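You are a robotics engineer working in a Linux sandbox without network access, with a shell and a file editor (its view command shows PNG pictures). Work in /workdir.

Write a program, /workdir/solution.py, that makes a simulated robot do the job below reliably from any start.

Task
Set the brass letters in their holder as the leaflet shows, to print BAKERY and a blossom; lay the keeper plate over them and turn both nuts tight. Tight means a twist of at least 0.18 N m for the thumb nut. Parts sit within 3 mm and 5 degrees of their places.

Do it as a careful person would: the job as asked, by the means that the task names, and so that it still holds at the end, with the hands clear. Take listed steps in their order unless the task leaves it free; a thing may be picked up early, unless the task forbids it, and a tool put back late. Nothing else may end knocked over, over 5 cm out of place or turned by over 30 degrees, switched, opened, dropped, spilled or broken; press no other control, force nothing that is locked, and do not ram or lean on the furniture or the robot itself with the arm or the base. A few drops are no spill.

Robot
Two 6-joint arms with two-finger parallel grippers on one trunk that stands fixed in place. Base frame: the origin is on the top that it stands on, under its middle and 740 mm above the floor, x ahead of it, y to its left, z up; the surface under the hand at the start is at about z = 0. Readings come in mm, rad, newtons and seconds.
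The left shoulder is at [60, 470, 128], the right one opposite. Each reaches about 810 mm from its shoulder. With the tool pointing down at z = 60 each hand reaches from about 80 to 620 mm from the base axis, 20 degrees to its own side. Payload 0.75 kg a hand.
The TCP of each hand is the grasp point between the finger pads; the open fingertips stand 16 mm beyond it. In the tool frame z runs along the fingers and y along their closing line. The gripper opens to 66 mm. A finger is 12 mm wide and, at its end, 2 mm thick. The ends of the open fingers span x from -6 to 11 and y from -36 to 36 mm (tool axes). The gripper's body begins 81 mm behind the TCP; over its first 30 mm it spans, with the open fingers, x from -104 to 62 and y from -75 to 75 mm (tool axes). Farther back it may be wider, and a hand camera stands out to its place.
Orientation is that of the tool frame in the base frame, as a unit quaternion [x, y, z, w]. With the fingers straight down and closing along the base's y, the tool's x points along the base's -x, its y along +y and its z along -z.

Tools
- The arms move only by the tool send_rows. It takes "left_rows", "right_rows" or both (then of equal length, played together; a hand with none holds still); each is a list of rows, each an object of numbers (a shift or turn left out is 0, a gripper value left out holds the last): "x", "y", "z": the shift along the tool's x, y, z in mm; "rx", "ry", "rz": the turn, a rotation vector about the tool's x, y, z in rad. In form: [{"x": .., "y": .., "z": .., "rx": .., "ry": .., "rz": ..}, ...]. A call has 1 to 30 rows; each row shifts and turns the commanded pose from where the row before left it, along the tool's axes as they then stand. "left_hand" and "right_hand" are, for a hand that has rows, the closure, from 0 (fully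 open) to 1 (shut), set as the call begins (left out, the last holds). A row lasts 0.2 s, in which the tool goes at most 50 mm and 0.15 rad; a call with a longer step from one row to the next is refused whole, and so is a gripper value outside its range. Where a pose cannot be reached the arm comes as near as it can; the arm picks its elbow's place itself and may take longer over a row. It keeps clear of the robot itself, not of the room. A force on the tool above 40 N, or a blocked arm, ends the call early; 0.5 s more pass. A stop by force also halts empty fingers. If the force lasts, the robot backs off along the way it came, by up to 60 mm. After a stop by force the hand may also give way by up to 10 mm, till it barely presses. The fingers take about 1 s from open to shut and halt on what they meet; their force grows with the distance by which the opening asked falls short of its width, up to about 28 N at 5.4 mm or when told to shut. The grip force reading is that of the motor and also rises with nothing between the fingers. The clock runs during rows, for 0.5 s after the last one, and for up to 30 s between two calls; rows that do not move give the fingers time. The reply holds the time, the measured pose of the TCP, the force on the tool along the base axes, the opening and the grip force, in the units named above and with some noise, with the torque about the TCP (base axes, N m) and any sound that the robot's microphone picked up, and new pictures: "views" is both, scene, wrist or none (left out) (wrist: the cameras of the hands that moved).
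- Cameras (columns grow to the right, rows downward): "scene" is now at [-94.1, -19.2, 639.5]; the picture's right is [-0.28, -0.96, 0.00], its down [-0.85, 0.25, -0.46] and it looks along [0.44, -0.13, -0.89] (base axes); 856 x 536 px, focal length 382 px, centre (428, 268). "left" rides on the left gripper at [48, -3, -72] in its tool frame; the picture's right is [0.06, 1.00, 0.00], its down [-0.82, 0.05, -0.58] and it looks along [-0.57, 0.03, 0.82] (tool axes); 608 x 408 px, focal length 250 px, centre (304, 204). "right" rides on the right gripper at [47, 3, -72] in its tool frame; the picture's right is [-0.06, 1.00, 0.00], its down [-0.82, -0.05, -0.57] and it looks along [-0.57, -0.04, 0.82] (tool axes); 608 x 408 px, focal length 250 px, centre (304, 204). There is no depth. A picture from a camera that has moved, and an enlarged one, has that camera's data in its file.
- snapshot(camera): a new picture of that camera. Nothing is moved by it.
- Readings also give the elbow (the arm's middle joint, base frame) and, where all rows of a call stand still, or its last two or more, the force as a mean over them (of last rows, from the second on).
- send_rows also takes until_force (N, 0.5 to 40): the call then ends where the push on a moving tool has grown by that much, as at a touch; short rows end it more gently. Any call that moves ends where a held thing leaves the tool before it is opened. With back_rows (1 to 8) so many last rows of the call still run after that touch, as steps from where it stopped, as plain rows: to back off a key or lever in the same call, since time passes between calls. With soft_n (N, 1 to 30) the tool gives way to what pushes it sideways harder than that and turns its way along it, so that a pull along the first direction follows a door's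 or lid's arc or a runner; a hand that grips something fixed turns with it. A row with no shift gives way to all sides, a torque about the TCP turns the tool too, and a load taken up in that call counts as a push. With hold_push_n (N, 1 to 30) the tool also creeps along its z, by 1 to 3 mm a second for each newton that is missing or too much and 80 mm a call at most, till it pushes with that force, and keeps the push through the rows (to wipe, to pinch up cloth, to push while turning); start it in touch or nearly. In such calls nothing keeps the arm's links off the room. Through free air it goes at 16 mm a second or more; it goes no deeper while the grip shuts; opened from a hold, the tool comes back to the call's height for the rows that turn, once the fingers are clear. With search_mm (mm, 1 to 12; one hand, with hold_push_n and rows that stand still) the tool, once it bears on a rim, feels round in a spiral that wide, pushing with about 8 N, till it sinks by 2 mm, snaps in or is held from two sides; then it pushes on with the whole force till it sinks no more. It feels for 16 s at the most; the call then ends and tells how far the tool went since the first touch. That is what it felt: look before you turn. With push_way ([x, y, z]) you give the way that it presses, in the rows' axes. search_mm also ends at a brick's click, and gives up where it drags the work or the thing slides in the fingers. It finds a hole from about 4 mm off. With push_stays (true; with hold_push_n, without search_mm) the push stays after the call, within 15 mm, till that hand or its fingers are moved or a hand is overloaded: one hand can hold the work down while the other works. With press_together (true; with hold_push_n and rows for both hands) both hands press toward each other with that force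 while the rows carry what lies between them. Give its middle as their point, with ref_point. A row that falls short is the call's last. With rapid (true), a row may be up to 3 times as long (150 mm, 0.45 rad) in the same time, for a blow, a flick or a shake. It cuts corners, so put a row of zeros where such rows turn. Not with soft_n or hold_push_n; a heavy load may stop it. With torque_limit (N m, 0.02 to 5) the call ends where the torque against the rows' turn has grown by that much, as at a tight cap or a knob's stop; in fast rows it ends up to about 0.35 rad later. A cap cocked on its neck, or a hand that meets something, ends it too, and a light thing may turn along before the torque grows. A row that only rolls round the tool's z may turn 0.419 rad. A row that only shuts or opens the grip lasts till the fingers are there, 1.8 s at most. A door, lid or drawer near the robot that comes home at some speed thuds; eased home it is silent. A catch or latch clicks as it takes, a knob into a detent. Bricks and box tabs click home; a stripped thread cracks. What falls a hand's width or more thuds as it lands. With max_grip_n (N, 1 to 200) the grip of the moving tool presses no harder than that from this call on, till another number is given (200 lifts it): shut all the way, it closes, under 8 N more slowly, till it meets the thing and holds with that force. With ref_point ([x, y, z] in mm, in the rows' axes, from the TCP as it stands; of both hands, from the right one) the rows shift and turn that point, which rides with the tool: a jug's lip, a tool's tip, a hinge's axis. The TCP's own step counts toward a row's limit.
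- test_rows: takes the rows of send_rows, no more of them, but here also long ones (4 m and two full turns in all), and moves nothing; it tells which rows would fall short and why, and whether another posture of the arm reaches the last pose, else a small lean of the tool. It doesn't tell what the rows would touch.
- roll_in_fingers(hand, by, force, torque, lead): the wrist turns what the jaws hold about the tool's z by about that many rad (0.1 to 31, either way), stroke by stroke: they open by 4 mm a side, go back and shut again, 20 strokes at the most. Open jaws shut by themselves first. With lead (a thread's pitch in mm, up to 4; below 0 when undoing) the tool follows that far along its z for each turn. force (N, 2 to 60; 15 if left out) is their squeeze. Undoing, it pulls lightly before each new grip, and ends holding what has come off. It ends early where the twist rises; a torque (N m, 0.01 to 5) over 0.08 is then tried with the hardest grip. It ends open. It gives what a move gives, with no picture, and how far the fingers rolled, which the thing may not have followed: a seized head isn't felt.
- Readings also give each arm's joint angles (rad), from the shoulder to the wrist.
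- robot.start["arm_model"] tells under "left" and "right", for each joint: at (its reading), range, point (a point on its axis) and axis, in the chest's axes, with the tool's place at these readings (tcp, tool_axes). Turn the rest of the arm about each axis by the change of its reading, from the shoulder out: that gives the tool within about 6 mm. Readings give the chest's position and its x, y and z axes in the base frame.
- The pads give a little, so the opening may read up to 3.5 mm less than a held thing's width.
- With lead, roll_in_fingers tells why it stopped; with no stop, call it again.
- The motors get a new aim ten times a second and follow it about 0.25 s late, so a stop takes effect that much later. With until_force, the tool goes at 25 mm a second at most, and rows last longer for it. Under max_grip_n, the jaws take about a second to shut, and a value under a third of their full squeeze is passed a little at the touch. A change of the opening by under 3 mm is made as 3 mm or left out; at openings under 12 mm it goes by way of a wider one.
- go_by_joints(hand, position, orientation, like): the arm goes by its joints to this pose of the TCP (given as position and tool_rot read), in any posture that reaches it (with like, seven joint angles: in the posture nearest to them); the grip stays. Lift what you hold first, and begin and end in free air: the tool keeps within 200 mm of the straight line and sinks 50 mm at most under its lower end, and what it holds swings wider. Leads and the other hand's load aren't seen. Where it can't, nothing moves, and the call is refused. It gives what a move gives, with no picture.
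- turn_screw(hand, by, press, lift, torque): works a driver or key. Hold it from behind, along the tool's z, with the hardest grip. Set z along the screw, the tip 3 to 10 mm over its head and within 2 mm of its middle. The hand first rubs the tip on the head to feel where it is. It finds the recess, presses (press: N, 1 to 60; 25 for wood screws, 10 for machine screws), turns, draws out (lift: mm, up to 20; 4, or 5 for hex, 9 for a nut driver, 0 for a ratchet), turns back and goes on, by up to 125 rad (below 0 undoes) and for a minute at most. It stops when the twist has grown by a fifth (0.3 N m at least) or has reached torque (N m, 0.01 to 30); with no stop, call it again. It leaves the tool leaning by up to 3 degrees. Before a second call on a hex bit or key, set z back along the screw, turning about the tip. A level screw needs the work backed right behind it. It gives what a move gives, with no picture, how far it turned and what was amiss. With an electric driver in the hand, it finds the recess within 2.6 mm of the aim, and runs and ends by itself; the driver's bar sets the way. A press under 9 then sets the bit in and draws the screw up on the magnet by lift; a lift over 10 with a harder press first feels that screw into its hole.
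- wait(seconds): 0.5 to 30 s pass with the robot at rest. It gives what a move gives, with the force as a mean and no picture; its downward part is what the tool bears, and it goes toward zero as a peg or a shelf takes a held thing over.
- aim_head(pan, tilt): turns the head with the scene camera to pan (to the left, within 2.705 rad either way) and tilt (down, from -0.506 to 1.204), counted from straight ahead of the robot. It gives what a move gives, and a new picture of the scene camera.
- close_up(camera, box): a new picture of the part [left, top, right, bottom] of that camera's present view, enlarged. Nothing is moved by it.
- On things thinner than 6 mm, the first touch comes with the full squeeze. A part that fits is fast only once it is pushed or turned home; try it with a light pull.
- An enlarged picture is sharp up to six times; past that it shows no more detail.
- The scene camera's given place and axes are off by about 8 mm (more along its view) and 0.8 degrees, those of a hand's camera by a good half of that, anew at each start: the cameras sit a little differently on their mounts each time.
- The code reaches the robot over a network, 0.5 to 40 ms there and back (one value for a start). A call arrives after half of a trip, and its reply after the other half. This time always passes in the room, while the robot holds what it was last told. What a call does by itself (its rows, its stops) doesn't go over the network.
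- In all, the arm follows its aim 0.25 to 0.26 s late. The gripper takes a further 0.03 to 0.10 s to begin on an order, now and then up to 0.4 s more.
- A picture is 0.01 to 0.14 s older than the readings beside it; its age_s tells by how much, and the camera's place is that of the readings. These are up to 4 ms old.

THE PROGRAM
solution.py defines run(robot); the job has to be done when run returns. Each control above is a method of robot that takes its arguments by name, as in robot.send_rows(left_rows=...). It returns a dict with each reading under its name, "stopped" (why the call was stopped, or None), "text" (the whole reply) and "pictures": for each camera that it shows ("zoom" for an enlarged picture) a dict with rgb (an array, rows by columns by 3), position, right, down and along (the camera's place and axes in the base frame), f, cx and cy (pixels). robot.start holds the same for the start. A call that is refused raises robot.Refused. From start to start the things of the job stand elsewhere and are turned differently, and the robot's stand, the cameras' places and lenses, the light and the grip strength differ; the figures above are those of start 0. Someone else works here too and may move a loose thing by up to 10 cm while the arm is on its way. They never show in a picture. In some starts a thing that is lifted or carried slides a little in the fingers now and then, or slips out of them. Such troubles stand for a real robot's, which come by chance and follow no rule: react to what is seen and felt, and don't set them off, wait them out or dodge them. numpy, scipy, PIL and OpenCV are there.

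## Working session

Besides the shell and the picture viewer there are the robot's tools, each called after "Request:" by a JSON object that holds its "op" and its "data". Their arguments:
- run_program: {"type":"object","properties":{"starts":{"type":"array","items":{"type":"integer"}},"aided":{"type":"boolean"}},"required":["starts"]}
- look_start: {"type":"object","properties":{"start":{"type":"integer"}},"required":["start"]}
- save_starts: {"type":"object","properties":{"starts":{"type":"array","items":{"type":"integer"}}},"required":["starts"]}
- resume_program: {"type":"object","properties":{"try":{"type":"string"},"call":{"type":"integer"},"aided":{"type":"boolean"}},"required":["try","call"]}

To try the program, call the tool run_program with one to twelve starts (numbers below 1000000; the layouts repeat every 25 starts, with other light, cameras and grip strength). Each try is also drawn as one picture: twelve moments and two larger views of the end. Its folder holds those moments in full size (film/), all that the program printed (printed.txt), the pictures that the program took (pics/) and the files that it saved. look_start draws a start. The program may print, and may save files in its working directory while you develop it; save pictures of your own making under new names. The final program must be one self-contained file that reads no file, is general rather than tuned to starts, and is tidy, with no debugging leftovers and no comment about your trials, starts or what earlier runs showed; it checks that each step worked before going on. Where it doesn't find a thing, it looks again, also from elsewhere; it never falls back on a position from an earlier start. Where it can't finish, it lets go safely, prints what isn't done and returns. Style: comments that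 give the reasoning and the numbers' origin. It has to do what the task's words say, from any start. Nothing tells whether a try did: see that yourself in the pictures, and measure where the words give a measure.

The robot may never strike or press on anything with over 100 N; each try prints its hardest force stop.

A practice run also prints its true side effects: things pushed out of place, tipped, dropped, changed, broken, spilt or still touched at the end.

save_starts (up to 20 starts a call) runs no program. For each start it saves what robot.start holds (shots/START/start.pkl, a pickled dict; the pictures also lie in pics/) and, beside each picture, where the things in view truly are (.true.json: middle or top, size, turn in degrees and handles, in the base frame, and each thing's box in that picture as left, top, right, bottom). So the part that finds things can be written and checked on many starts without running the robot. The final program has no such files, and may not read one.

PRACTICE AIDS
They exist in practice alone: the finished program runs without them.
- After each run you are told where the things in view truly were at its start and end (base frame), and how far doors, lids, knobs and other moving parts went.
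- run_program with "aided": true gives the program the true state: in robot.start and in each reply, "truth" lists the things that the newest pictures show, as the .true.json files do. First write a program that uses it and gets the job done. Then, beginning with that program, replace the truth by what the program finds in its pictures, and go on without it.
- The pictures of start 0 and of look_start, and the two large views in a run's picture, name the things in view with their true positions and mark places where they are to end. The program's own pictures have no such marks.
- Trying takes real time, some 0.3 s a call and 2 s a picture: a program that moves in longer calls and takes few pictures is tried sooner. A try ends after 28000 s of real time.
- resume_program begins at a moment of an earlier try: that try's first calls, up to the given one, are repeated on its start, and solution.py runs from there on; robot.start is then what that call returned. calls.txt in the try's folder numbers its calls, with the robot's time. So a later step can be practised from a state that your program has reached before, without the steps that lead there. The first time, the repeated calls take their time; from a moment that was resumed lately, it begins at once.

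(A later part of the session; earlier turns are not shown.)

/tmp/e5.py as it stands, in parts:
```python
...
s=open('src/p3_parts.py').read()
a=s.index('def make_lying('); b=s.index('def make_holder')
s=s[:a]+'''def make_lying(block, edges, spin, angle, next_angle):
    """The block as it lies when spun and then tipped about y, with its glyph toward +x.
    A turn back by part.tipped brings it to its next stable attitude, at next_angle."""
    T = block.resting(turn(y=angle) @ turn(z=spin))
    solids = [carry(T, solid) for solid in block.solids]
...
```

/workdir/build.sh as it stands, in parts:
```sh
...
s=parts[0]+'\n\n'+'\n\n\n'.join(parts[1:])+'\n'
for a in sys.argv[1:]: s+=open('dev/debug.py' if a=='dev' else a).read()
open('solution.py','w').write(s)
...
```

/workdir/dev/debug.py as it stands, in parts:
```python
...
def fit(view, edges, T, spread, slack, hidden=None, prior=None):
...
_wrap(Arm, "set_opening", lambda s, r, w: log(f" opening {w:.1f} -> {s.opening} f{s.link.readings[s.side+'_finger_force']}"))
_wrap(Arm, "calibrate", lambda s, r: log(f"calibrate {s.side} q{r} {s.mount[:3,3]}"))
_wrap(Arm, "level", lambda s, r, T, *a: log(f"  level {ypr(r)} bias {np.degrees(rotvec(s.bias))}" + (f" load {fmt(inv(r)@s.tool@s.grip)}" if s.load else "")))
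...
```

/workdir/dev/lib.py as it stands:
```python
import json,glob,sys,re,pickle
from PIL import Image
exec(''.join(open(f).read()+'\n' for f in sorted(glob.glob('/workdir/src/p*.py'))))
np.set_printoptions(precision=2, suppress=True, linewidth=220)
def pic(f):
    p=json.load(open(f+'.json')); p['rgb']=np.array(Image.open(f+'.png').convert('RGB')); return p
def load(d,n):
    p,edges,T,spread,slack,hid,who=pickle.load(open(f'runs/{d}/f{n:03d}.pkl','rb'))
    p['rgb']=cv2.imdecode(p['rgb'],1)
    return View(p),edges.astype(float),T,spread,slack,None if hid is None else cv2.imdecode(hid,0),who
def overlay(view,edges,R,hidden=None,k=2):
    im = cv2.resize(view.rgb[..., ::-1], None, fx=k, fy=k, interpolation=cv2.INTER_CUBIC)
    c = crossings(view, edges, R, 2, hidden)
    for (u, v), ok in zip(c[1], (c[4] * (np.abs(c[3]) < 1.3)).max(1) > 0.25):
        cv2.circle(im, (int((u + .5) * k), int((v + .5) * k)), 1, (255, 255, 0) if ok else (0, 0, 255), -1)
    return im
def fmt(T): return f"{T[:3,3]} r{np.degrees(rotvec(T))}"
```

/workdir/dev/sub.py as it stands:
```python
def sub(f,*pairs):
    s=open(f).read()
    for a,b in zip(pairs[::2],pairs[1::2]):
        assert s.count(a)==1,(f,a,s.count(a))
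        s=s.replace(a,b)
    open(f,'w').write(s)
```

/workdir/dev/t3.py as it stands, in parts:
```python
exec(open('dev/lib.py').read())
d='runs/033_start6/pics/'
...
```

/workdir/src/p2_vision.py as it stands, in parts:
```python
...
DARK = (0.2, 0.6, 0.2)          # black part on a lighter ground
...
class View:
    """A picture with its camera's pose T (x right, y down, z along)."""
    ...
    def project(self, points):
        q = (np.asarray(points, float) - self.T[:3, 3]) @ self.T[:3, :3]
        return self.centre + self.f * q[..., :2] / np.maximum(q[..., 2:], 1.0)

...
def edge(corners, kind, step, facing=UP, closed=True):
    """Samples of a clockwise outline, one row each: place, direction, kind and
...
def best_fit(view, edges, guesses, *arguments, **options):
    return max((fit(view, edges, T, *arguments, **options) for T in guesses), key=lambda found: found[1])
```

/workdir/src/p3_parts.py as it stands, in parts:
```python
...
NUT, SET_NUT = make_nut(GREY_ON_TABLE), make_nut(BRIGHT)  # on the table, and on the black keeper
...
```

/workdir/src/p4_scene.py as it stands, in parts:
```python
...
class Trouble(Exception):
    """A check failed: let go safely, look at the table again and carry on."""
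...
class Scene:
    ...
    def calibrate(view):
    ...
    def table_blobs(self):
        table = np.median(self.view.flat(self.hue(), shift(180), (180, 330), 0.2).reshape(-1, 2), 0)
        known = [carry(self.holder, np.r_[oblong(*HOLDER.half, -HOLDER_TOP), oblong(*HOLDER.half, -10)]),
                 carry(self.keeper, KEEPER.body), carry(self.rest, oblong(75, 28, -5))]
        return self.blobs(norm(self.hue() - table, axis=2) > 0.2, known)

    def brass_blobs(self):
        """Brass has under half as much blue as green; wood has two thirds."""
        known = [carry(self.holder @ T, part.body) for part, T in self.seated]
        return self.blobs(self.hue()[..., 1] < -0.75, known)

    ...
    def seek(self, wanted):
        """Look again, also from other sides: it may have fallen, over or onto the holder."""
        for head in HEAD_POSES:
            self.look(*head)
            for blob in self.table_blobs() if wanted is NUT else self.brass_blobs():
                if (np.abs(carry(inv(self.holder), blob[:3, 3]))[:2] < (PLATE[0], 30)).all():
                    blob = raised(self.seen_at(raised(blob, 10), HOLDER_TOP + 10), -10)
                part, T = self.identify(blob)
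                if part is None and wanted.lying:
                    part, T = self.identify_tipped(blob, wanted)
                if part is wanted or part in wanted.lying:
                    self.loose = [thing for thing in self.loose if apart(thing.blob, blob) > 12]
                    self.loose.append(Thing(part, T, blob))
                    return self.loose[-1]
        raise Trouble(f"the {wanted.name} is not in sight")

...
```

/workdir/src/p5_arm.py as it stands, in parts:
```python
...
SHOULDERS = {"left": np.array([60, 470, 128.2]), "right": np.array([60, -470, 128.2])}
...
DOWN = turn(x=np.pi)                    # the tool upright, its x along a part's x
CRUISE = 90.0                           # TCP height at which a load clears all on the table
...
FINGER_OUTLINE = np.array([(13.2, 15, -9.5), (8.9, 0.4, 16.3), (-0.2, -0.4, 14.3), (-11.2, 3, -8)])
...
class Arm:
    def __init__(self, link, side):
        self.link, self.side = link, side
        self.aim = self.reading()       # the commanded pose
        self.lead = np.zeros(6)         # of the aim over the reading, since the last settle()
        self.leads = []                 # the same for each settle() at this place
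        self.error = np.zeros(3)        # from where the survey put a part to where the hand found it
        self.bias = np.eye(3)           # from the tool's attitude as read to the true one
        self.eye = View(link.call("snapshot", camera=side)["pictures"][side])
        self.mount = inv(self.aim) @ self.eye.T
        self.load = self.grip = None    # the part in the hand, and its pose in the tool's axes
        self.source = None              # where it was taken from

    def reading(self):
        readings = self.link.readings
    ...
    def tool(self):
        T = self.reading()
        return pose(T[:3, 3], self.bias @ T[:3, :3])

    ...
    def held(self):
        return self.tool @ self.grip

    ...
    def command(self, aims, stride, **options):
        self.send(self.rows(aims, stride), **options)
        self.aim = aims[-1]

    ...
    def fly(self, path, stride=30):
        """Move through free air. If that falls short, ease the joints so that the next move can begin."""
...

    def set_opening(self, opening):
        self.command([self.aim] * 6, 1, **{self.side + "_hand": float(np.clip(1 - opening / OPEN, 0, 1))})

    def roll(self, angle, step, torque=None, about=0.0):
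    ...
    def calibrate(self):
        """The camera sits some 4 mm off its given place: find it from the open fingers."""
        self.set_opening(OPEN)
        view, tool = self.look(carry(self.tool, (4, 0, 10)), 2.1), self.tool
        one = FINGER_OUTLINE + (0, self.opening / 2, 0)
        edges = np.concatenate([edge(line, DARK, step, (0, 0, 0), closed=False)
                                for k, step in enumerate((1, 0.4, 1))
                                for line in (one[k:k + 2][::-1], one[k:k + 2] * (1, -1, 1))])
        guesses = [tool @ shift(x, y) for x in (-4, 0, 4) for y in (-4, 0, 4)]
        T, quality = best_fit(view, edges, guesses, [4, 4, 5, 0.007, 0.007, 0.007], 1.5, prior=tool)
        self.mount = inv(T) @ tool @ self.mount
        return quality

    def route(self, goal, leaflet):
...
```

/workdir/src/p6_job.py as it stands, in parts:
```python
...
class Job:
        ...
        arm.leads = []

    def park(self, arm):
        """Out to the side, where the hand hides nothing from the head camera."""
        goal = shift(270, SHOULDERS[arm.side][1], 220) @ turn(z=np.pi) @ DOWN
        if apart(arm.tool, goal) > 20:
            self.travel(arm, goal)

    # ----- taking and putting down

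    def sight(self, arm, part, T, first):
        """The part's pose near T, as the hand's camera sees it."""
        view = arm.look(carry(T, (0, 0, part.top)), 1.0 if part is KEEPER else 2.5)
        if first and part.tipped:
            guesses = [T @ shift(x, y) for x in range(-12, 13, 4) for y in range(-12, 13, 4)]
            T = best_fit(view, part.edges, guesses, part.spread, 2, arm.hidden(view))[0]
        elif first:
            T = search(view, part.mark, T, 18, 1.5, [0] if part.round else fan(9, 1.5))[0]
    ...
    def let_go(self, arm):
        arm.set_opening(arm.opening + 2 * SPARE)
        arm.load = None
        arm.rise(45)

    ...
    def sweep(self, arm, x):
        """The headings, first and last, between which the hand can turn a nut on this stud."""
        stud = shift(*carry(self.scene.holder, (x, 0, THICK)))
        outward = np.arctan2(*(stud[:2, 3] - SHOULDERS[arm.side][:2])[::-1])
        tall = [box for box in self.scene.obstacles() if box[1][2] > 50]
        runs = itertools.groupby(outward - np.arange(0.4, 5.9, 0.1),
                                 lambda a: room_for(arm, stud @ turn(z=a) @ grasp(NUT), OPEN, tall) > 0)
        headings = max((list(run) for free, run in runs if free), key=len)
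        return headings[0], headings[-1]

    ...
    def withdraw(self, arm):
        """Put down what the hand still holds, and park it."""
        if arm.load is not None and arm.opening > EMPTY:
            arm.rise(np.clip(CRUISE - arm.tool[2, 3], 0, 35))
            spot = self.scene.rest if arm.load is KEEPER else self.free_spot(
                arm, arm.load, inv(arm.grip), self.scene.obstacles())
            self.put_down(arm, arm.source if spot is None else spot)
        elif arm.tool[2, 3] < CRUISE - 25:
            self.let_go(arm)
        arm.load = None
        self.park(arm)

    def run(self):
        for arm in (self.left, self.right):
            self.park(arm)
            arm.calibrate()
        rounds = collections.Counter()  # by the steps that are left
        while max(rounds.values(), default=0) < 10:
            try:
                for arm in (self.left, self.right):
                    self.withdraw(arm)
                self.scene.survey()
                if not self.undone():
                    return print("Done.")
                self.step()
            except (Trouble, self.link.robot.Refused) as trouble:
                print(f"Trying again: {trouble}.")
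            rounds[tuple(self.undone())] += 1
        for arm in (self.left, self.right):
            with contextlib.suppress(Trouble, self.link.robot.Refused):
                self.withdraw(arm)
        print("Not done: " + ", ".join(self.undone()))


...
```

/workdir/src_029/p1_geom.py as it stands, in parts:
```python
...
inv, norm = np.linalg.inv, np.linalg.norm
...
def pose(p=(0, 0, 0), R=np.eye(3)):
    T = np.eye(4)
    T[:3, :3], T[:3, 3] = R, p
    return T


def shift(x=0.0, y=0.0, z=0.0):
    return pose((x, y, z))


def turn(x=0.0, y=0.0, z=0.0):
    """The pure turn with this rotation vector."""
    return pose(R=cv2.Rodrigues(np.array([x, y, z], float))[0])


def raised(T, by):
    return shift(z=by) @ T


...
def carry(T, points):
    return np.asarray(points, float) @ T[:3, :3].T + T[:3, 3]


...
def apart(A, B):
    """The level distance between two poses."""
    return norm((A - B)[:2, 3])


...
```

View /workdir/pics/a.png

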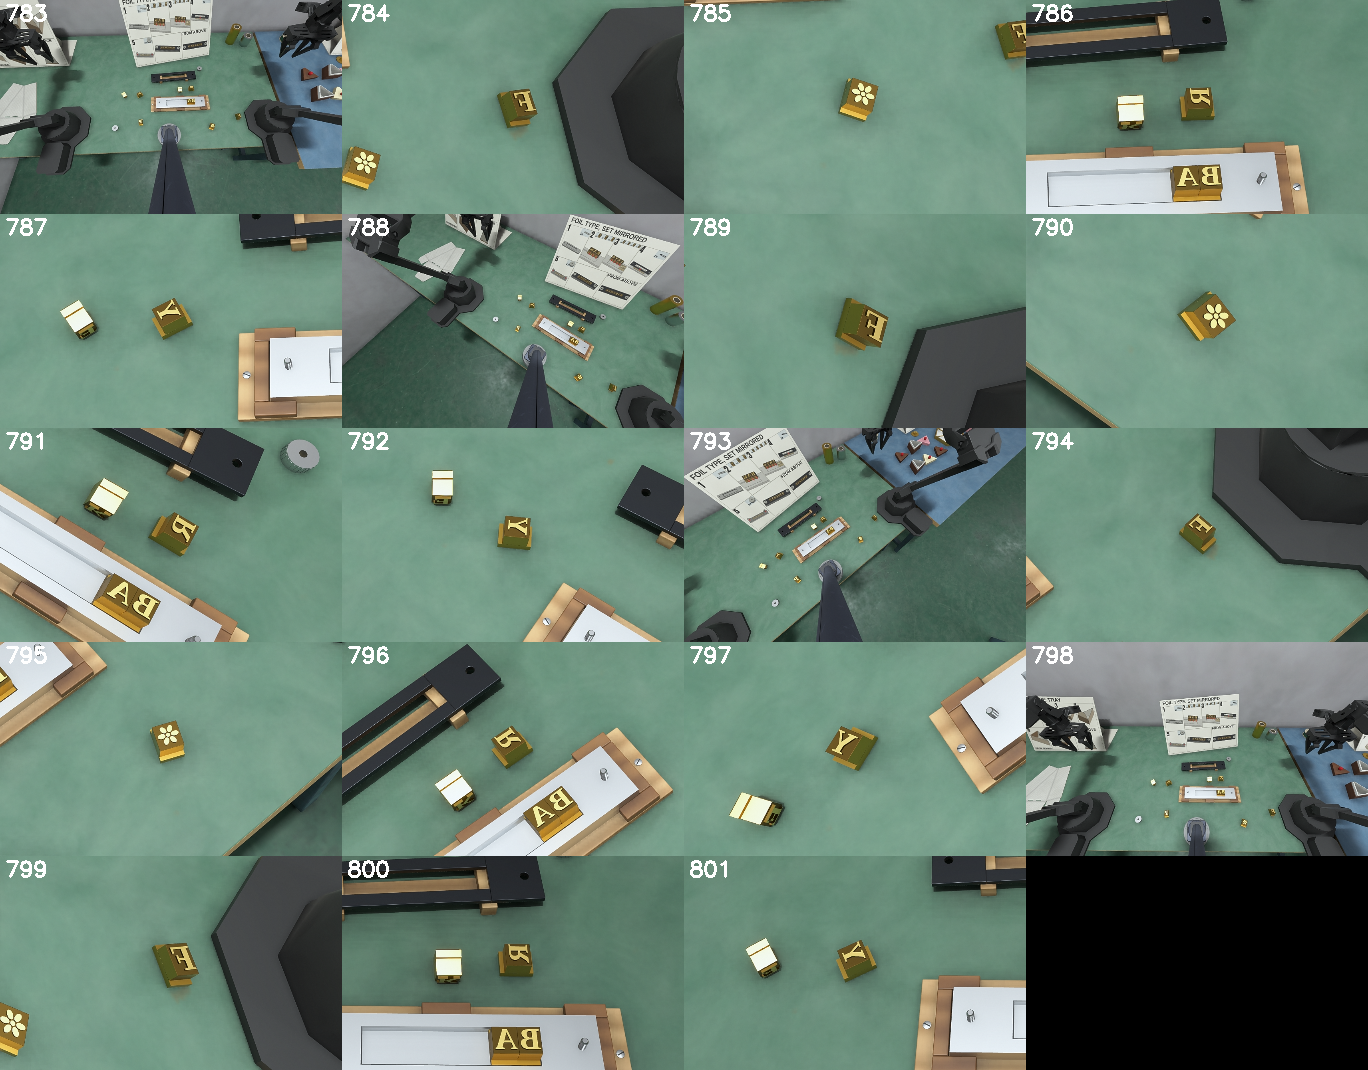

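```bash
cd /workdir && grep -h "calibrate" runs/0[23]*/log.txt | awk '{print $5}' | sort | uniq -c | head -20; cat > /tmp/e.py <<'E'
exec(open('dev/sub.py').read())
sub('src/p4_scene.py','''            for blob in self.table_blobs() if wanted is NUT else self.brass_blobs():
                if (np.abs''','''            # A fallen block may mirror the lamp, and then it doesn't look like brass.
            blobs = self.table_blobs()
            blobs += [blob for blob in self.brass_blobs() if all(apart(blob, other) > 12 for other in blobs)]
            for blob in sorted(blobs, key=lambda blob: apart(blob, self.holder)):
                if (np.abs''')
sub('src/p5_arm.py','''        self.source = None              # where it was taken from
''','''        self.source = None              # where it was taken from
        self.shut = False
''','''    def set_opening(self, opening):
''','''    def set_opening(self, opening):
        self.shut = opening == 0
''')
sub('src/p6_job.py','''        elif arm.tool[2, 3] < CRUISE - 25:
            self.let_go(arm)
        arm.load = None
        self.park(arm)
''','''        elif arm.shut:
            self.let_go(arm)
        self.park(arm)

    def abandon(self, arm):
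        """The last resort: lower the load where it is, till it touches, and let go."""
        if arm.load is not None:
            with contextlib.suppress(Trouble):
                arm.command([raised(arm.aim, -arm.held[2, 3] - 10)], 8, until_force=10)
        self.let_go(arm)
''','''        for arm in (self.left, self.right):
            self.park(arm)
            arm.calibrate()
        rounds = collections.Counter()  # by the steps that are left
        while max(rounds.values(), default=0) < 10:
            try:
                for arm in (self.left, self.right):
                    self.withdraw(arm)
''','''        setbacks = Trouble, self.link.robot.Refused
        rounds = collections.Counter()  # by the steps that are left
        while max(rounds.values(), default=0) < 12:
            try:
                for arm in (self.left, self.right):
                    self.withdraw(arm)
                    if not arm.calibrated:
                        arm.calibrate()
''','''            except (Trouble, self.link.robot.Refused) as trouble:''','''            except setbacks as trouble:''',
'''            with contextlib.suppress(Trouble, self.link.robot.Refused):
                self.withdraw(arm)
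''','''            try:
                self.withdraw(arm)
            except setbacks:
                with contextlib.suppress(*setbacks):
                    self.abandon(arm)
''','''        headings = max((list(run) for free, run in runs if free), key=len)
''','''        headings = max((list(run) for free, run in runs if free), key=len, default=[])
        if len(headings) < 15:
            raise Trouble("the hand has no room to turn the nut")
''')
E
python3 /tmp/e.py
```

```text
      1 q0.762962962962963
      1 q0.8201438848920863
      1 q0.837037037037037
      4 q0.8380281690140845
      1 q0.8410596026490066
      1 q0.8543046357615894
      1 q0.8661971830985915
      1 q0.8702290076335878
      4 q0.8740740740740741
      1 q0.8805970149253731
      1 q0.8880597014925373
      2 q0.9078014184397163
      1 q0.9111111111111111
      1 q0.927007299270073
      1 q0.9285714285714286
      1 q0.9310344827586207
      1 q0.9333333333333333
      1 q0.9343065693430657
      2 q0.935251798561151
      2 q0.9357142857142857
```

```bash
cd /workdir && cat > /tmp/e.py <<'E'
exec(open('dev/sub.py').read())
sub('src/p5_arm.py','''        self.mount = inv(T) @ tool @ self.mount
        return quality
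''','''        if quality < 0.55:
            self.fly([shift(*-40 * np.sign(tool[:2, 3])) @ tool])  # for another background
            return self.calibrate() if abs(tool[1, 3]) > 360 else None
        self.mount, self.calibrated = inv(T) @ tool @ self.mount, True
''','''        self.shut = False
''','''        self.shut = self.calibrated = False
''')
sub('src/p5_arm.py','''        if quality < 0.55:
            self.fly([shift(*-40 * np.sign(tool[:2, 3])) @ tool])  # for another background
            return self.calibrate() if abs(tool[1, 3]) > 360 else None
        self.mount, self.calibrated = inv(T) @ tool @ self.mount, True
''','''        if quality > 0.55:
            self.mount, self.calibrated = inv(T) @ tool @ self.mount, True
''')
sub('src/p6_job.py','''    # ----- taking and putting down
''','''    def prepare(self, arm):
        """Calibrate the hand's camera; if the fingers don't show well, over another background."""
        for inward in (0, 60, 120, 180):
            if not arm.calibrated:
                self.park(arm, inward)
                arm.calibrate()
        self.park(arm)
        if not arm.calibrated:
            raise Trouble(f"the {arm.side} camera doesn't make out its fingers")

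    # ----- taking and putting down
''','''    def park(self, arm):
        """Out to the side, where the hand hides nothing from the head camera."""
        goal = shift(270, SHOULDERS[arm.side][1], 220) @ turn(z=np.pi) @ DOWN
''','''    def park(self, arm, inward=0):
        """Out to the side, where the hand hides nothing from the head camera."""
        y = SHOULDERS[arm.side][1]
        goal = shift(270, y - np.sign(y) * inward, 220) @ turn(z=np.pi) @ DOWN
''','''                    self.withdraw(arm)
                    if not arm.calibrated:
                        arm.calibrate()
''','''                    self.withdraw(arm)
                    self.prepare(arm)
''')
sub('dev/debug.py','q{r} {s.mount','{s.calibrated} {s.mount')
E
python3 /tmp/e.py && ./build.sh dev
```

```text
1487 lines
```

Request:
{"op": "run_program", "data": {"starts": [12,2,7,15,21,8]}}

```text
start 12: the program ran to its end; ended at 1140 s after 716 calls; force stops 0; side effects: none; picture: runs/034_start12/film.png
truly, at the start (base frame, mm): letter b block middle [223.0, 257.0, 12.0], turned -64.0 degrees; letter a block middle [54.0, -280.0, 12.0], turned 107.0 degrees; letter k block middle [220.0, 135.0, 12.0], turned -65.0 degrees; letter e block middle [135.0, 196.0, 12.0], turned -153.0 degrees; letter r block middle [363.0, -153.0, 12.0], turned 17.0 degrees; letter y block middle [73.0, 355.0, 12.0], turned 146.0 degrees; blossom block middle [299.0, -373.0, 12.0], turned -130.0 degrees; keeper plate middle [265.0, -108.0, 17.0], turned -97.0 degrees; thumb nut middle [136.0, 132.0, 5.0], turned 72.0 degrees; thumb nut middle [202.0, -356.0, 5.0], turned -128.0 degrees; keeper rest middle [265.0, -108.0, 7.0], turned -97.0 degrees; leaflet middle [509.0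, -63.0, 133.0], turned -85.0 degrees; type holder middle [160.0, -110.0, 20.0], turned -90.0 degrees; letter p block middle [70.0, 80.0, 12.0], turned -86.0 degrees; letter f block middle [80.0, -380.0, 12.0], turned -85.0 degrees; gold foil reel middle [560.0, -440.0, 50.0], turned 90.0 degrees
truly, at the end (base frame, mm): letter b block middle [159.0, -171.0, 26.0], turned -90.0 degrees; letter a block middle [159.0, -152.0, 26.0], turned -90.0 degrees; letter k block middle [159.0, -131.0, 26.0], turned -90.0 degrees; letter e block middle [159.0, -112.0, 26.0], turned -90.0 degrees; letter r block middle [159.0, -93.0, 26.0], turned -90.0 degrees; letter y block middle [159.0, -74.0, 26.0], turned -90.0 degrees; blossom block middle [159.0, -52.0, 26.0], turned -90.0 degrees; keeper plate middle [159.0, -111.0, 24.0], turned -90.0 degrees; thumb nut middle [159.0, -8.0, 32.0], turned 162.0 degrees; thumb nut middle [159.0, -213.0, 32.0], turned -149.0 degrees; cake slice blank right side middle [217.0, 643.0, 1.0], turned to -0.0 degrees (shut 90.0, open 0.0); letter f block middle [80.0, -380.0, 12.0], turned -85.0 degrees; cake slice blank right ear middle [109.0, 610.0, 1.0], turned to -0.0 degrees (shut 107.0, open 0.0); cake slice blank middle [207.0, 700.0, 1.0], turned -90.0 degrees; silver foil reel middle [540.0, -520.0, 30.0], turned 90.0 degrees; gold foil reel middle [560.0, -440.0, 50.0], turned 90.0 degrees
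truly, parts that move: cake slice blank right side turns from 90 (shut) to 0 (open) degrees: -0 at the start, -0 to -0 on the way, -0 at the end; cake slice blank right ear turns from 107 (shut) to 0 (open) degrees: -0 at the start, -0 to -0 on the way, -0 at the end
Done.

start 2: the program ran to its end; ended at 1306 s after 753 calls; force stops 0; side effects: none; picture: runs/034_start2/film.png
truly, at the start (base frame, mm): letter b block middle [241.0, 126.0, 12.0], turned -2.0 degrees; letter a block middle [179.0, -396.0, 12.0], turned -142.0 degrees; letter k block middle [120.0, 334.0, 12.0], turned 33.0 degrees; letter e block middle [249.0, 241.0, 12.0], turned -108.0 degrees; letter r block middle [66.0, -225.0, 12.0], turned 12.0 degrees; letter y block middle [214.0, -103.0, 12.0], turned 172.0 degrees; blossom block middle [3.0, -160.0, 12.0], turned -106.0 degrees; keeper plate middle [274.0, -112.0, 17.0], turned -92.0 degrees; thumb nut middle [22.0, 83.0, 5.0], turned -46.0 degrees; thumb nut middle [112.0, -299.0, 5.0], turned -143.0 degrees; leaflet middle [441.0, -177.0, 133.0], turned -83.0 degrees; keeper rest middle [274.0, -112.0, 7.0], turned -92.0 degrees; type holder middle [160.0, -110.0, 20.0], turned -90.0 degrees; letter p block middle [70.0, 80.0, 12.0], turned -86.0 degrees; letter f block middle [80.0, -380.0, 12.0], turned -85.0 degrees; gold foil reel middle [560.0, -440.0, 50.0], turned 90.0 degrees
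truly, at the end (base frame, mm): letter b block middle [159.0, -170.0, 26.0], turned -90.0 degrees; letter a block middle [159.0, -152.0, 26.0], turned -90.0 degrees; letter k block middle [159.0, -131.0, 26.0], turned -90.0 degrees; letter e block middle [159.0, -112.0, 26.0], turned -90.0 degrees; letter r block middle [159.0, -93.0, 26.0], turned -90.0 degrees; letter y block middle [159.0, -73.0, 26.0], turned -90.0 degrees; blossom block middle [159.0, -53.0, 26.0], turned -90.0 degrees; keeper plate middle [159.0, -112.0, 24.0], turned -90.0 degrees; thumb nut middle [159.0, -8.0, 32.0], turned -4.0 degrees; thumb nut middle [159.0, -213.0, 32.0], turned -161.0 degrees; cake slice blank right side middle [217.0, 643.0, 1.0], turned to -0.0 degrees (shut 90.0, open 0.0); letter f block middle [80.0, -380.0, 12.0], turned -85.0 degrees; cake slice blank right ear middle [109.0, 610.0, 1.0], turned to -0.0 degrees (shut 107.0, open 0.0); cake slice blank middle [207.0, 700.0, 1.0], turned -90.0 degrees; silver foil reel middle [540.0, -520.0, 30.0], turned 90.0 degrees; gold foil reel middle [560.0, -440.0, 50.0], turned 90.0 degrees
truly, parts that move: cake slice blank right side turns from 90 (shut) to 0 (open) degrees: -0 at the start, -0 to -0 on the way, -0 at the end; cake slice blank right ear turns from 107 (shut) to 0 (open) degrees: -0 at the start, -0 to -0 on the way, -0 at the end
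Trying again: the A is not where it was.
Done.

start 7: the program ran to its end; ended at 1357 s after 806 calls; force stops 0; side effects: none; picture: runs/034_start7/film.png
truly, at the start (base frame, mm): letter b block middle [284.0, 133.0, 12.0], turned 86.0 degrees; letter a block middle [358.0, -19.0, 12.0], turned 96.0 degrees; letter k block middle [177.0, 197.0, 12.0], turned 127.0 degrees; letter e block middle [11.0, 351.0, 12.0], turned -39.0 degrees; letter r block middle [163.0, -370.0, 12.0], turned 108.0 degrees; letter y block middle [83.0, 275.0, 12.0], turned 125.0 degrees; blossom block middle [298.0, -262.0, 12.0], turned -82.0 degrees; keeper plate middle [275.0, -94.0, 17.0], turned -85.0 degrees; thumb nut middle [58.0, 202.0, 5.0], turned -28.0 degrees; thumb nut middle [73.0, -54.0, 5.0], turned 20.0 degrees; leaflet middle [497.0, -58.0, 133.0], turned -93.0 degrees; keeper rest middle [275.0, -94.0, 7.0], turned -85.0 degrees; type holder middle [160.0, -60.0, 20.0], turned -90.0 degrees; letter p block middle [70.0, 130.0, 12.0], turned -86.0 degrees; letter f block middle [80.0, -330.0, 12.0], turned -85.0 degrees; gold foil reel middle [560.0, -390.0, 50.0], turned 90.0 degrees
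truly, at the end (base frame, mm): letter b block middle [159.0, -121.0, 26.0], turned -90.0 degrees; letter a block middle [159.0, -102.0, 26.0], turned -90.0 degrees; letter k block middle [159.0, -81.0, 26.0], turned -90.0 degrees; letter e block middle [159.0, -62.0, 26.0], turned -90.0 degrees; letter r block middle [159.0, -43.0, 26.0], turned -90.0 degrees; letter y block middle [159.0, -23.0, 26.0], turned -90.0 degrees; blossom block middle [159.0, -4.0, 26.0], turned -90.0 degrees; keeper plate middle [159.0, -62.0, 24.0], turned -90.0 degrees; thumb nut middle [159.0, 42.0, 32.0], turned 30.0 degrees; thumb nut middle [159.0, -163.0, 32.0], turned 173.0 degrees; letter f block middle [80.0, -330.0, 12.0], turned -85.0 degrees; cake slice blank right side middle [217.0, 693.0, 1.0], turned to -0.0 degrees (shut 90.0, open 0.0); silver foil reel middle [540.0, -470.0, 30.0], turned 90.0 degrees; gold foil reel middle [560.0, -390.0, 50.0], turned 90.0 degrees; brown slice lid middle [307.0, -759.0, 16.0], turned -170.0 degrees; brown slice box middle [182.0, -759.0, 22.0], turned -171.0 degrees
truly, parts that move: cake slice blank right side turns from 90 (shut) to 0 (open) degrees: -0 at the start, -0 to -0 on the way, -0 at the end; cake slice blank right ear turns from 107 (shut) to 0 (open) degrees: -0 at the start, -0 to -0 on the way, -0 at the end
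Trying again: the fingers didn't get down beside the K.
Done.

start 15: the program ran to its end; ended at 1273 s after 776 calls; force stops 0; side effects: none; picture: runs/034_start15/film.png
truly, at the start (base frame, mm): letter b block middle [221.0, 98.0, 12.0], turned 98.0 degrees; letter a block middle [-62.0, -54.0, 12.0], turned -167.0 degrees; letter k block middle [45.0, 220.0, 12.0], turned -53.0 degrees; letter e block middle [183.0, -14.0, 12.0], turned -163.0 degrees; letter r block middle [209.0, -389.0, 12.0], turned -139.0 degrees; letter y block middle [210.0, 193.0, 12.0], turned 31.0 degrees; blossom block middle [162.0, -246.0, 12.0], turned -56.0 degrees; keeper plate middle [254.0, -46.0, 17.0], turned -89.0 degrees; thumb nut middle [322.0, 153.0, 5.0], turned -37.0 degrees; thumb nut middle [-31.0, -332.0, 5.0], turned -57.0 degrees; leaflet middle [437.0, -118.0, 133.0], turned -96.0 degrees; keeper rest middle [254.0, -46.0, 7.0], turned -89.0 degrees; gold foil reel middle [510.0, -390.0, 50.0], turned 90.0 degrees; silver foil reel middle [490.0, -470.0, 30.0], turned 90.0 degrees; type holder middle [110.0, -60.0, 20.0], turned -90.0 degrees; letter p block middle [20.0, 130.0, 12.0], turned -86.0 degrees
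truly, at the end (base frame, mm): letter b block middle [109.0, -121.0, 26.0], turned -90.0 degrees; letter a block middle [109.0, -102.0, 26.0], turned -90.0 degrees; letter k block middle [109.0, -81.0, 26.0], turned -90.0 degrees; letter e block middle [109.0, -62.0, 26.0], turned -90.0 degrees; letter r block middle [109.0, -43.0, 26.0], turned -90.0 degrees; letter y block middle [109.0, -23.0, 26.0], turned -90.0 degrees; blossom block middle [109.0, -4.0, 26.0], turned -90.0 degrees; keeper plate middle [109.0, -62.0, 24.0], turned -90.0 degrees; thumb nut middle [109.0, 42.0, 32.0], turned -29.0 degrees; thumb nut middle [109.0, -163.0, 32.0], turned -70.0 degrees; silver foil reel middle [490.0, -470.0, 30.0], turned 90.0 degrees; gold foil reel middle [510.0, -390.0, 50.0], turned 90.0 degrees; cake slice blank right side middle [168.0, 692.0, 1.0], turned to -0.0 degrees (shut 90.0, open 0.0); letter f block middle [30.0, -330.0, 12.0], turned -85.0 degrees; cake slice blank right ear middle [59.0, 660.0, 1.0], turned to -0.0 degrees (shut 107.0, open 0.0); brown slice lid middle [257.0, -759.0, 16.0], turned -170.0 degrees
truly, parts that move: cake slice blank right side turns from 90 (shut) to 0 (open) degrees: -0 at the start, -0 to -0 on the way, -0 at the end; cake slice blank right ear turns from 107 (shut) to 0 (open) degrees: -0 at the start, -0 to -0 on the way, -0 at the end
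Trying again: the right arm stopped in row 4 (right hand): the held thing left the tool.
Trying again: the right arm stopped in row 4 (right hand): the held thing left the tool.
Done.

start 21: the program ran to its end; ended at 1263 s after 755 calls; force stops 0; side effects: none; picture: runs/034_start21/film.png
truly, at the start (base frame, mm): letter b block middle [208.0, 184.0, 12.0], turned 46.0 degrees; letter a block middle [144.0, -361.0, 12.0], turned -61.0 degrees; letter k block middle [97.0, 188.0, 12.0], turned 122.0 degrees; letter e block middle [4.0, 138.0, 12.0], turned 153.0 degrees; letter r block middle [270.0, -263.0, 12.0], turned 119.0 degrees; letter y block middle [312.0, 173.0, 12.0], turned 118.0 degrees; blossom block middle [21.0, -212.0, 12.0], turned 134.0 degrees; keeper plate middle [273.0, -61.0, 17.0], turned -78.0 degrees; thumb nut middle [264.0, 102.0, 5.0], turned 60.0 degrees; thumb nut middle [75.0, -200.0, 5.0], turned -48.0 degrees; leaflet middle [510.0, -172.0, 133.0], turned -94.0 degrees; keeper rest middle [273.0, -61.0, 7.0], turned -78.0 degrees; type holder middle [160.0, -110.0, 20.0], turned -90.0 degrees; letter p block middle [70.0, 80.0, 12.0], turned -86.0 degrees; letter f block middle [80.0, -380.0, 12.0], turned -85.0 degrees; gold foil reel middle [560.0, -440.0, 50.0], turned 90.0 degrees
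truly, at the end (base frame, mm): letter b block middle [159.0, -170.0, 26.0], turned -90.0 degrees; letter a block middle [159.0, -152.0, 26.0], turned -90.0 degrees; letter k block middle [159.0, -131.0, 26.0], turned -90.0 degrees; letter e block middle [159.0, -112.0, 26.0], turned -90.0 degrees; letter r block middle [159.0, -93.0, 26.0], turned -90.0 degrees; letter y block middle [159.0, -73.0, 26.0], turned -90.0 degrees; blossom block middle [159.0, -53.0, 26.0], turned 90.0 degrees; keeper plate middle [159.0, -111.0, 24.0], turned -90.0 degrees; thumb nut middle [159.0, -8.0, 32.0], turned 133.0 degrees; thumb nut middle [159.0, -213.0, 32.0], turned -67.0 degrees; cake slice blank right side middle [217.0, 643.0, 1.0], turned to -0.0 degrees (shut 90.0, open 0.0); letter f block middle [80.0, -380.0, 12.0], turned -85.0 degrees; cake slice blank right ear middle [109.0, 610.0, 1.0], turned to -0.0 degrees (shut 107.0, open 0.0); cake slice blank middle [207.0, 700.0, 1.0], turned -90.0 degrees; silver foil reel middle [540.0, -520.0, 30.0], turned 90.0 degrees; gold foil reel middle [560.0, -440.0, 50.0], turned 90.0 degrees
truly, parts that move: cake slice blank right side turns from 90 (shut) to 0 (open) degrees: -0 at the start, -0 to -0 on the way, -0 at the end; cake slice blank right ear turns from 107 (shut) to 0 (open) degrees: -0 at the start, -0 to -0 on the way, -0 at the end
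Done.

start 8: the program ran to its end; ended at 435 s after 292 calls; force stops 0; side effects: none; picture: runs/034_start8/film.png
truly, at the start (base frame, mm): letter b block middle [6.0, 199.0, 12.0], turned -26.0 degrees; letter a block middle [-27.0, -233.0, 12.0], turned 0.0 degrees; letter k block middle [251.0, 42.0, 12.0], turned 180.0 degrees; letter e block middle [227.0, 244.0, 12.0], turned -10.0 degrees; letter r block middle [170.0, -297.0, 12.0], turned 51.0 degrees; letter y block middle [242.0, 169.0, 12.0], turned 131.0 degrees; blossom block middle [78.0, -256.0, 12.0], turned 145.0 degrees; keeper plate middle [227.0, -110.0, 17.0], turned -75.0 degrees; thumb nut middle [136.0, 148.0, 5.0], turned 50.0 degrees; thumb nut middle [234.0, -320.0, 5.0], turned 157.0 degrees; leaflet middle [437.0, -57.0, 133.0], turned -83.0 degrees; keeper rest middle [227.0, -110.0, 7.0], turned -75.0 degrees; type holder middle [110.0, -60.0, 20.0], turned -90.0 degrees; gold foil reel middle [510.0, -390.0, 50.0], turned 90.0 degrees; letter p block middle [20.0, 130.0, 12.0], turned -86.0 degrees; silver foil reel middle [490.0, -470.0, 30.0], turned 90.0 degrees
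truly, at the end (base frame, mm): letter b block middle [286.0, -348.0, 12.0], turned -92.0 degrees; letter a block middle [-27.0, -233.0, 12.0], turned 0.0 degrees; letter k block middle [251.0, 42.0, 12.0], turned 180.0 degrees; letter e block middle [227.0, 244.0, 12.0], turned -10.0 degrees; letter r block middle [170.0, -297.0, 12.0], turned 51.0 degrees; letter y block middle [242.0, 169.0, 12.0], turned 131.0 degrees; blossom block middle [78.0, -256.0, 12.0], turned 145.0 degrees; keeper plate middle [227.0, -110.0, 17.0], turned -75.0 degrees; thumb nut middle [136.0, 148.0, 5.0], turned 50.0 degrees; thumb nut middle [234.0, -320.0, 5.0], turned 157.0 degrees; silver foil reel middle [490.0, -470.0, 30.0], turned 90.0 degrees; gold foil reel middle [510.0, -390.0, 50.0], turned 90.0 degrees; cake slice blank right side middle [167.0, 693.0, 1.0], turned to -0.0 degrees (shut 90.0, open 0.0); letter f block middle [30.0, -330.0, 12.0], turned -85.0 degrees; cake slice blank right ear middle [59.0, 660.0, 1.0], turned to -0.0 degrees (shut 107.0, open 0.0); brown slice lid middle [257.0, -759.0, 16.0], turned -170.0 degrees
truly, parts that move: cake slice blank right side turns from 90 (shut) to 0 (open) degrees: -0 at the start, -0 to -0 on the way, -0 at the end; cake slice blank right ear turns from 107 (shut) to 0 (open) degrees: -0 at the start, -0 to -0 on the way, -0 at the end
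Trying again: the fingers missed the B.
Trying again: the fingers missed the B.
Trying again: the fingers missed the B.
Trying again: the fingers missed the B.
Trying again: the fingers missed the B.
Trying again: the fingers missed the B.
Trying again: the fingers missed the B.
Trying again: the fingers missed the B.
Not done: set the B, set the A, set the K, set the E, set the R, set the Y, set the blossom, lay the keeper on, tighten the right nut, tighten the left nut
```

```bash
cd /workdir && grep -n "PICK\|opening\|TROUBLE\|calibrate\|grip" runs/034_start8/log.txt | head -40 | cut -c1-200; grep -h "opening 0.0" runs/034_start*/log.txt | awk '{print $NF}' | sort | uniq -c | sort -k2 | head -0; for d in runs/034_*; do echo $d $(grep "opening 0.0" $d/log.txt | awk '{print $NF}' | head -8 | tr '\n' ' '); done
```

```text
2:[4 t8]  opening 66.0 -> 66.0 f0.0
3:[5 t8] calibrate left True [ 42.2  -2.1 -67.8]
5:[7 t14]  opening 66.0 -> 66.0 f0.1
6:[8 t14] calibrate right False [ 47.7   2.  -71.1]
8:[10 t17]  opening 66.0 -> 66.0 f0.0
9:[11 t17] calibrate right True [ 52.1   7.  -66.5]
16:[33 t20] PICK left B [  5.6 199.1  -0. ] h-25.8 tilt[ 0. -0.] hold [-4.3  0.  26.5] r[-0.  0.  0.]
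18:[36 t48]  opening 35.2 -> 34.9 f0.0
27:[42 t55]  opening 0.0 -> 20.4 f24.6
29:[44 t56]   fit3 check_grip q0.92 d [-0.6 -0.2  0.5] r[-0.5  0.5  0.6]
30:[44 t56]   grip [  3.   -0.2 -26. ] r[-0.3  0.3  0.1] w20.4
39:[52 t68]  opening 34.4 -> 34.4 f0.0
45:[61 t78] PICK right B [181.6  58.5   0. ] h0.0 tilt[-0. -0.] hold [-4.3  0.  26.5] r[-0.  0.  0.]
47:[64 t91]  opening 35.2 -> 34.9 f0.0
59:[72 t100]  opening 0.0 -> 27.1 f25.3
60:[72 t100] TROUBLE the fingers missed the B
61:[73 t102]  opening 41.1 -> 41.2 f0.0
67:[83 t113] PICK right B [181.5  56.4   0. ] h0.0 tilt[-0. -0.] hold [-4.3  0.  26.5] r[-0.  0.  0.]
69:[86 t126]  opening 35.2 -> 35.2 f0.1
78:[92 t134]  opening 0.0 -> 27.1 f24.9
79:[92 t134] TROUBLE the fingers missed the B
80:[93 t136]  opening 41.1 -> 41.2 f0.1
86:[104 t147] PICK right B [181.   52.5   0. ] h-0.2 tilt[-0. -0.] hold [ 0.   4.3 26.5] r[ -0.   0. -90.]
88:[107 t161]  opening 32.0 -> 32.2 f0.0
97:[113 t168]  opening 0.0 -> 17.4 f25.3
99:[115 t170]   fit11 check_grip q0.82 d [-2.7 -0.2  0.6] r[-0.2 -0.   0.3]
100:[115 t170]   grip [  4.5  -2.7 -27.7] r[-0.   0.  89.7] w17.4
109:[123 t184]  opening 31.4 -> 31.3 f0.1
115:[131 t189] PICK right B [ 295.3 -343.8   -0. ] h-90.9 tilt[-0.  0.] hold [-4.3  0.  26.5] r[-0.  0.  0.]
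117:[133 t198]  opening 35.2 -> 35.4 f0.1
126:[139 t205]  opening 0.0 -> 27.1 f25.5
127:[139 t205] TROUBLE the fingers missed the B
128:[140 t207]  opening 41.1 -> 41.2 f0.0
134:[148 t214] PICK right B [ 292.4 -343.9   -0. ] h-90.9 tilt[-0.  0.] hold [-4.3  0.  26.5] r[-0.  0.  0.]
136:[150 t222]  opening 35.2 -> 35.2 f0.1
145:[156 t229]  opening 0.0 -> 27.1 f25.1
146:[156 t229] TROUBLE the fingers missed the B
147:[157 t232]  opening 41.1 -> 41.2 f0.0
153:[166 t238] PICK right B [ 290.5 -344.1   -0. ] h-90.7 tilt[-0.  0.] hold [-0.  -4.3 26.5] r[-0. -0. 90.]
155:[169 t253]  opening 32.0 -> 32.2 f0.1
runs/034_start12 f32.9 f33.1 f33.5 f33.3 f33.1 f33.6 f33.4 f33.1
runs/034_start15 f32.6 f31.6 f31.5 f32.1 f32.0 f31.5 f32.2 f31.9
runs/034_start2 f24.1 f24.0 f23.8 f24.2 f24.2 f24.0 f23.8 f24.1
runs/034_start21 f23.4 f22.9 f23.0 f23.3 f23.3 f23.4 f23.3 f23.2
runs/034_start7 f32.9 f32.5 f32.6 f33.5 f32.5 f33.1 f32.6 f32.6
runs/034_start8 f24.6 f25.3 f24.9 f25.3 f25.5 f25.1 f24.4 f24.9
```

```bash
cd /workdir && grep -h "calibrate right" runs/0[23]*/log.txt | awk '{$1="";$2="";print}' | sort -u | tail -22; ls runs/034_start8/pics | head -30 | tr '\n' ' '; cat > dev/t4.py <<'E'
exec(open('dev/lib.py').read())
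def calib(view, tool, opening):
    one = FINGER_OUTLINE + (0, opening / 2, 0)
    edges = np.concatenate([edge(line, DARK, step, (0, 0, 0), closed=False)
                            for k, step in enumerate((1, 0.4, 1))
                            for line in (one[k:k + 2][::-1], one[k:k + 2] * (1, -1, 1))])
    guesses = [tool @ shift(x, y) for x in (-4, 0, 4) for y in (-4, 0, 4)]
    T, quality = best_fit(view, edges, guesses, [4, 4, 5, 0.007, 0.007, 0.007], 1.5, prior=tool)
    return edges,T,quality
E
python3 - <<'E'
import cv2,glob,numpy as np
fs=sorted(glob.glob('/workdir/runs/034_start8/pics/*_zoom.png'))[:3]
cv2.imwrite('/workdir/pics/a.png',np.hstack([cv2.imread(f) for f in fs[1:3]]))
E
```

```text
  calibrate right True [ 52.1 1.7 -78.5]
  calibrate right True [ 52.1 7. -66.5]
  calibrate right True [ 54.7 -1.9 -71.4]
  calibrate right q0.762962962962963 [ 43.1 7.1 -69.6]
  calibrate right q0.837037037037037 [ 44.8 5.7 -68.3]
  calibrate right q0.8702290076335878 [ 44.4 2.4 -65.3]
  calibrate right q0.8740740740740741 [ 44.7 5.7 -68.3]
  calibrate right q0.8740740740740741 [ 44.7 5.8 -68.4]
  calibrate right q0.8805970149253731 [ 43.5 7.3 -68.1]
  calibrate right q0.9078014184397163 [ 51.1 4.1 -70.2]
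  calibrate right q0.9111111111111111 [ 45.9 6.5 -67.6]
  calibrate right q0.927007299270073 [ 45.6 1.7 -70. ]
  calibrate right q0.9285714285714286 [ 48.4 4.5 -70.3]
  calibrate right q0.9343065693430657 [ 45.6 1.7 -70. ]
  calibrate right q0.9357142857142857 [ 48.4 4.2 -70.1]
  calibrate right q0.9357142857142857 [ 48.4 4.4 -70.3]
  calibrate right q0.9379310344827586 [ 54.7 -1.8 -71.4]
  calibrate right q0.9416058394160584 [ 45.6 1.6 -70.1]
  calibrate right q0.9517241379310345 [ 54.7 -1.8 -71.4]
  calibrate right q0.958041958041958 [ 51.3 -1.5 -71.4]
  calibrate right q0.9640287769784173 [ 45.5 2. -70.1]
  calibrate right q0.98 [ 52.2 1.7 -78.5]
000_left.json 000_left.png 000_right.json 000_right.png 000_scene.json 000_scene.png 001_left.json 001_left.png 002_right.json 002_right.png 006_zoom.json 006_zoom.png 010_zoom.json 010_zoom.png 014_zoom.json 014_zoom.png 016_scene.json 016_scene.png 017_zoom.json 017_zoom.png 018_zoom.json 018_zoom.png 019_zoom.json 019_zoom.png 020_zoom.json 020_zoom.png 022_zoom.json 022_zoom.png 023_zoom.json 023_zoom.png 
```

View /workdir/pics/a.png

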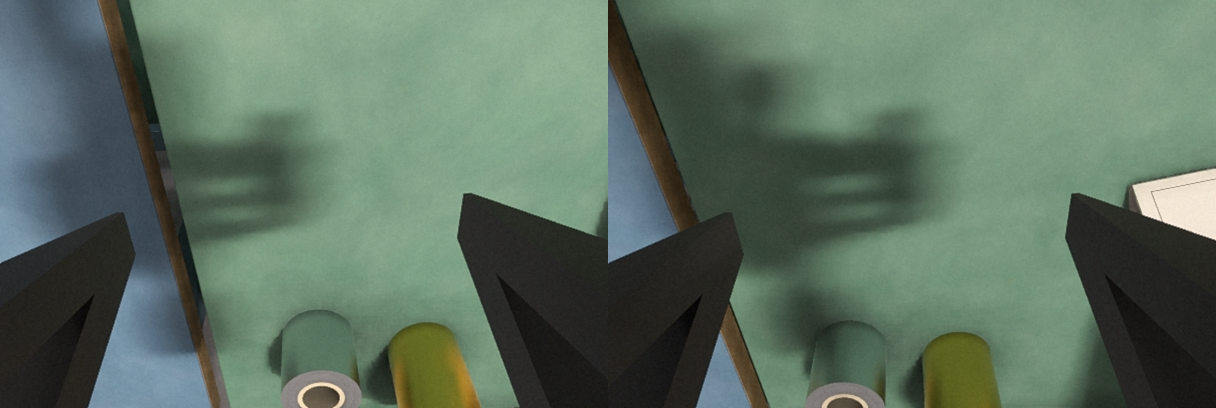

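```bash
cd /workdir && ls shots | tr '\n' ' '; cat >> dev/t4.py <<'E'
import time
def calib2(view, tool, opening):
    one = FINGER_OUTLINE + (0, opening / 2, 0)
    edges = np.concatenate([edge(line, DARK, step, (0, 0, 0), closed=False)
                            for k, step in enumerate((1, 0.4, 1))
                            for line in (one[k:k + 2][::-1], one[k:k + 2] * (1, -1, 1))])
    guesses = [tool @ shift(*at) for at in itertools.product((-8,-4, 0, 4,8), (-8,-4, 0, 4,8), (-8,0,8))]
    r=[fit(view, edges, G, [4, 4, 5, 0.007, 0.007, 0.007], 1.5, prior=tool) for G in guesses]
    T, quality = max(r,key=lambda f:f[1])
    return edges,T,quality,sum(f[1]>quality-0.1 for f in r)
for d in sorted(glob.glob('shots/*'),key=lambda d:int(d.split('/')[1])):
    s=pickle.load(open(d+'/start.pkl','rb'))
    out=[]
    for side in ('left','right'):
        p=dict(s['pictures'][side]); tool=pose(s[side+'_position'],Rotation.from_quat(s[side+'_tool_rot']).as_matrix())
        v0=View(p); c=v0.project(carry(tool,(4,0,10))); full=np.array([608,408]); z=2.1
        corner=np.clip(c-full/z/2,0,full-full/z)
        M=np.array([[z,0,-(corner[0]-0.5)*z-0.5],[0,z,-(corner[1]-0.5)*z-0.5]])
        q=dict(p); q['rgb']=cv2.warpAffine(np.asarray(p['rgb']),M,(608,408),flags=cv2.INTER_CUBIC); q['f']=p['f']*z; q['cx']=(p['cx']-corner[0])*z; q['cy']=(p['cy']-corner[1])*z
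        v=View(q)
        e,T,qa=calib(v,tool,66); t=time.time(); e,T2,qb,n=calib2(v,tool,66)
        out.append(f"{qa:.2f} {qb:.2f} n{n} {np.round((inv(tool)@T2)[:3,3],1)} d{norm((T-T2)[:3,3]):.1f}")
    if '-v' in sys.argv or any(float(o.split(' d')[-1])>0.6 or float(o.split()[1])<0.75 for o in out): print(d,out,f'{time.time()-t:.1f}')
E
python3 dev/t4.py
```

```text
0 1 10 11 12 13 14 15 16 17 18 19 2 20 21 22 23 24 25 26 27 28 29 3 30 31 32 33 34 35 36 37 38 39 4 5 6 7 8 9 shots/8 ['0.93 0.93 n19 [ 5.1 -1.5 -3.8] d0.0', '0.48 0.75 n3 [-9.4 -2.6  3.6] d10.6'] 1.0
shots/11 ['0.92 0.92 n11 [-3.   0.9  4.2] d0.0', '0.72 0.72 n15 [-4.1 -2.5 -1.7] d0.0'] 1.2
shots/15 ['0.58 0.95 n3 [-1.5 -0.9  9.9] d11.9', '0.73 0.73 n10 [-3.9  4.5  0.3] d0.0'] 1.2
shots/19 ['0.50 0.88 n2 [  4.8   0.1 -14.5] d4.6', '0.86 0.86 n18 [ 2.7  0.1 -4.9] d0.0'] 1.1
shots/22 ['0.91 0.93 n19 [ 5.5  3.  -2. ] d0.0', '0.47 0.87 n4 [  7.3   1.2 -10.3] d4.3'] 1.1
shots/26 ['0.91 0.91 n27 [ 1.5 -0.7 -2.3] d0.0', '0.42 0.95 n6 [-7.9 -6.3  5.9] d6.9'] 1.1
shots/30 ['0.83 0.84 n28 [ 0.5  0.8 -2.4] d0.0', '0.37 0.83 n3 [  8.7  -1.5 -10.6] d15.3'] 1.2
shots/35 ['0.48 0.89 n3 [-8.9 -2.6  6.1] d9.3', '0.90 0.90 n10 [-3.  -5.1  3.7] d0.0'] 1.2
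shots/37 ['0.93 0.93 n17 [ 2.3 -1.6  0.6] d0.0', '0.48 0.90 n6 [ 7.8  5.1 -6. ] d5.9'] 1.2
shots/38 ['0.66 0.96 n4 [-2.8 -2.5 10.4] d11.3', '0.87 0.87 n10 [-6.4  3.3  1.3] d0.0'] 1.2
shots/39 ['0.97 0.97 n15 [-2.5 -1.7  4.5] d0.0', '0.52 0.53 n15 [-5.6 -4.6  4. ] d0.0'] 1.2
```

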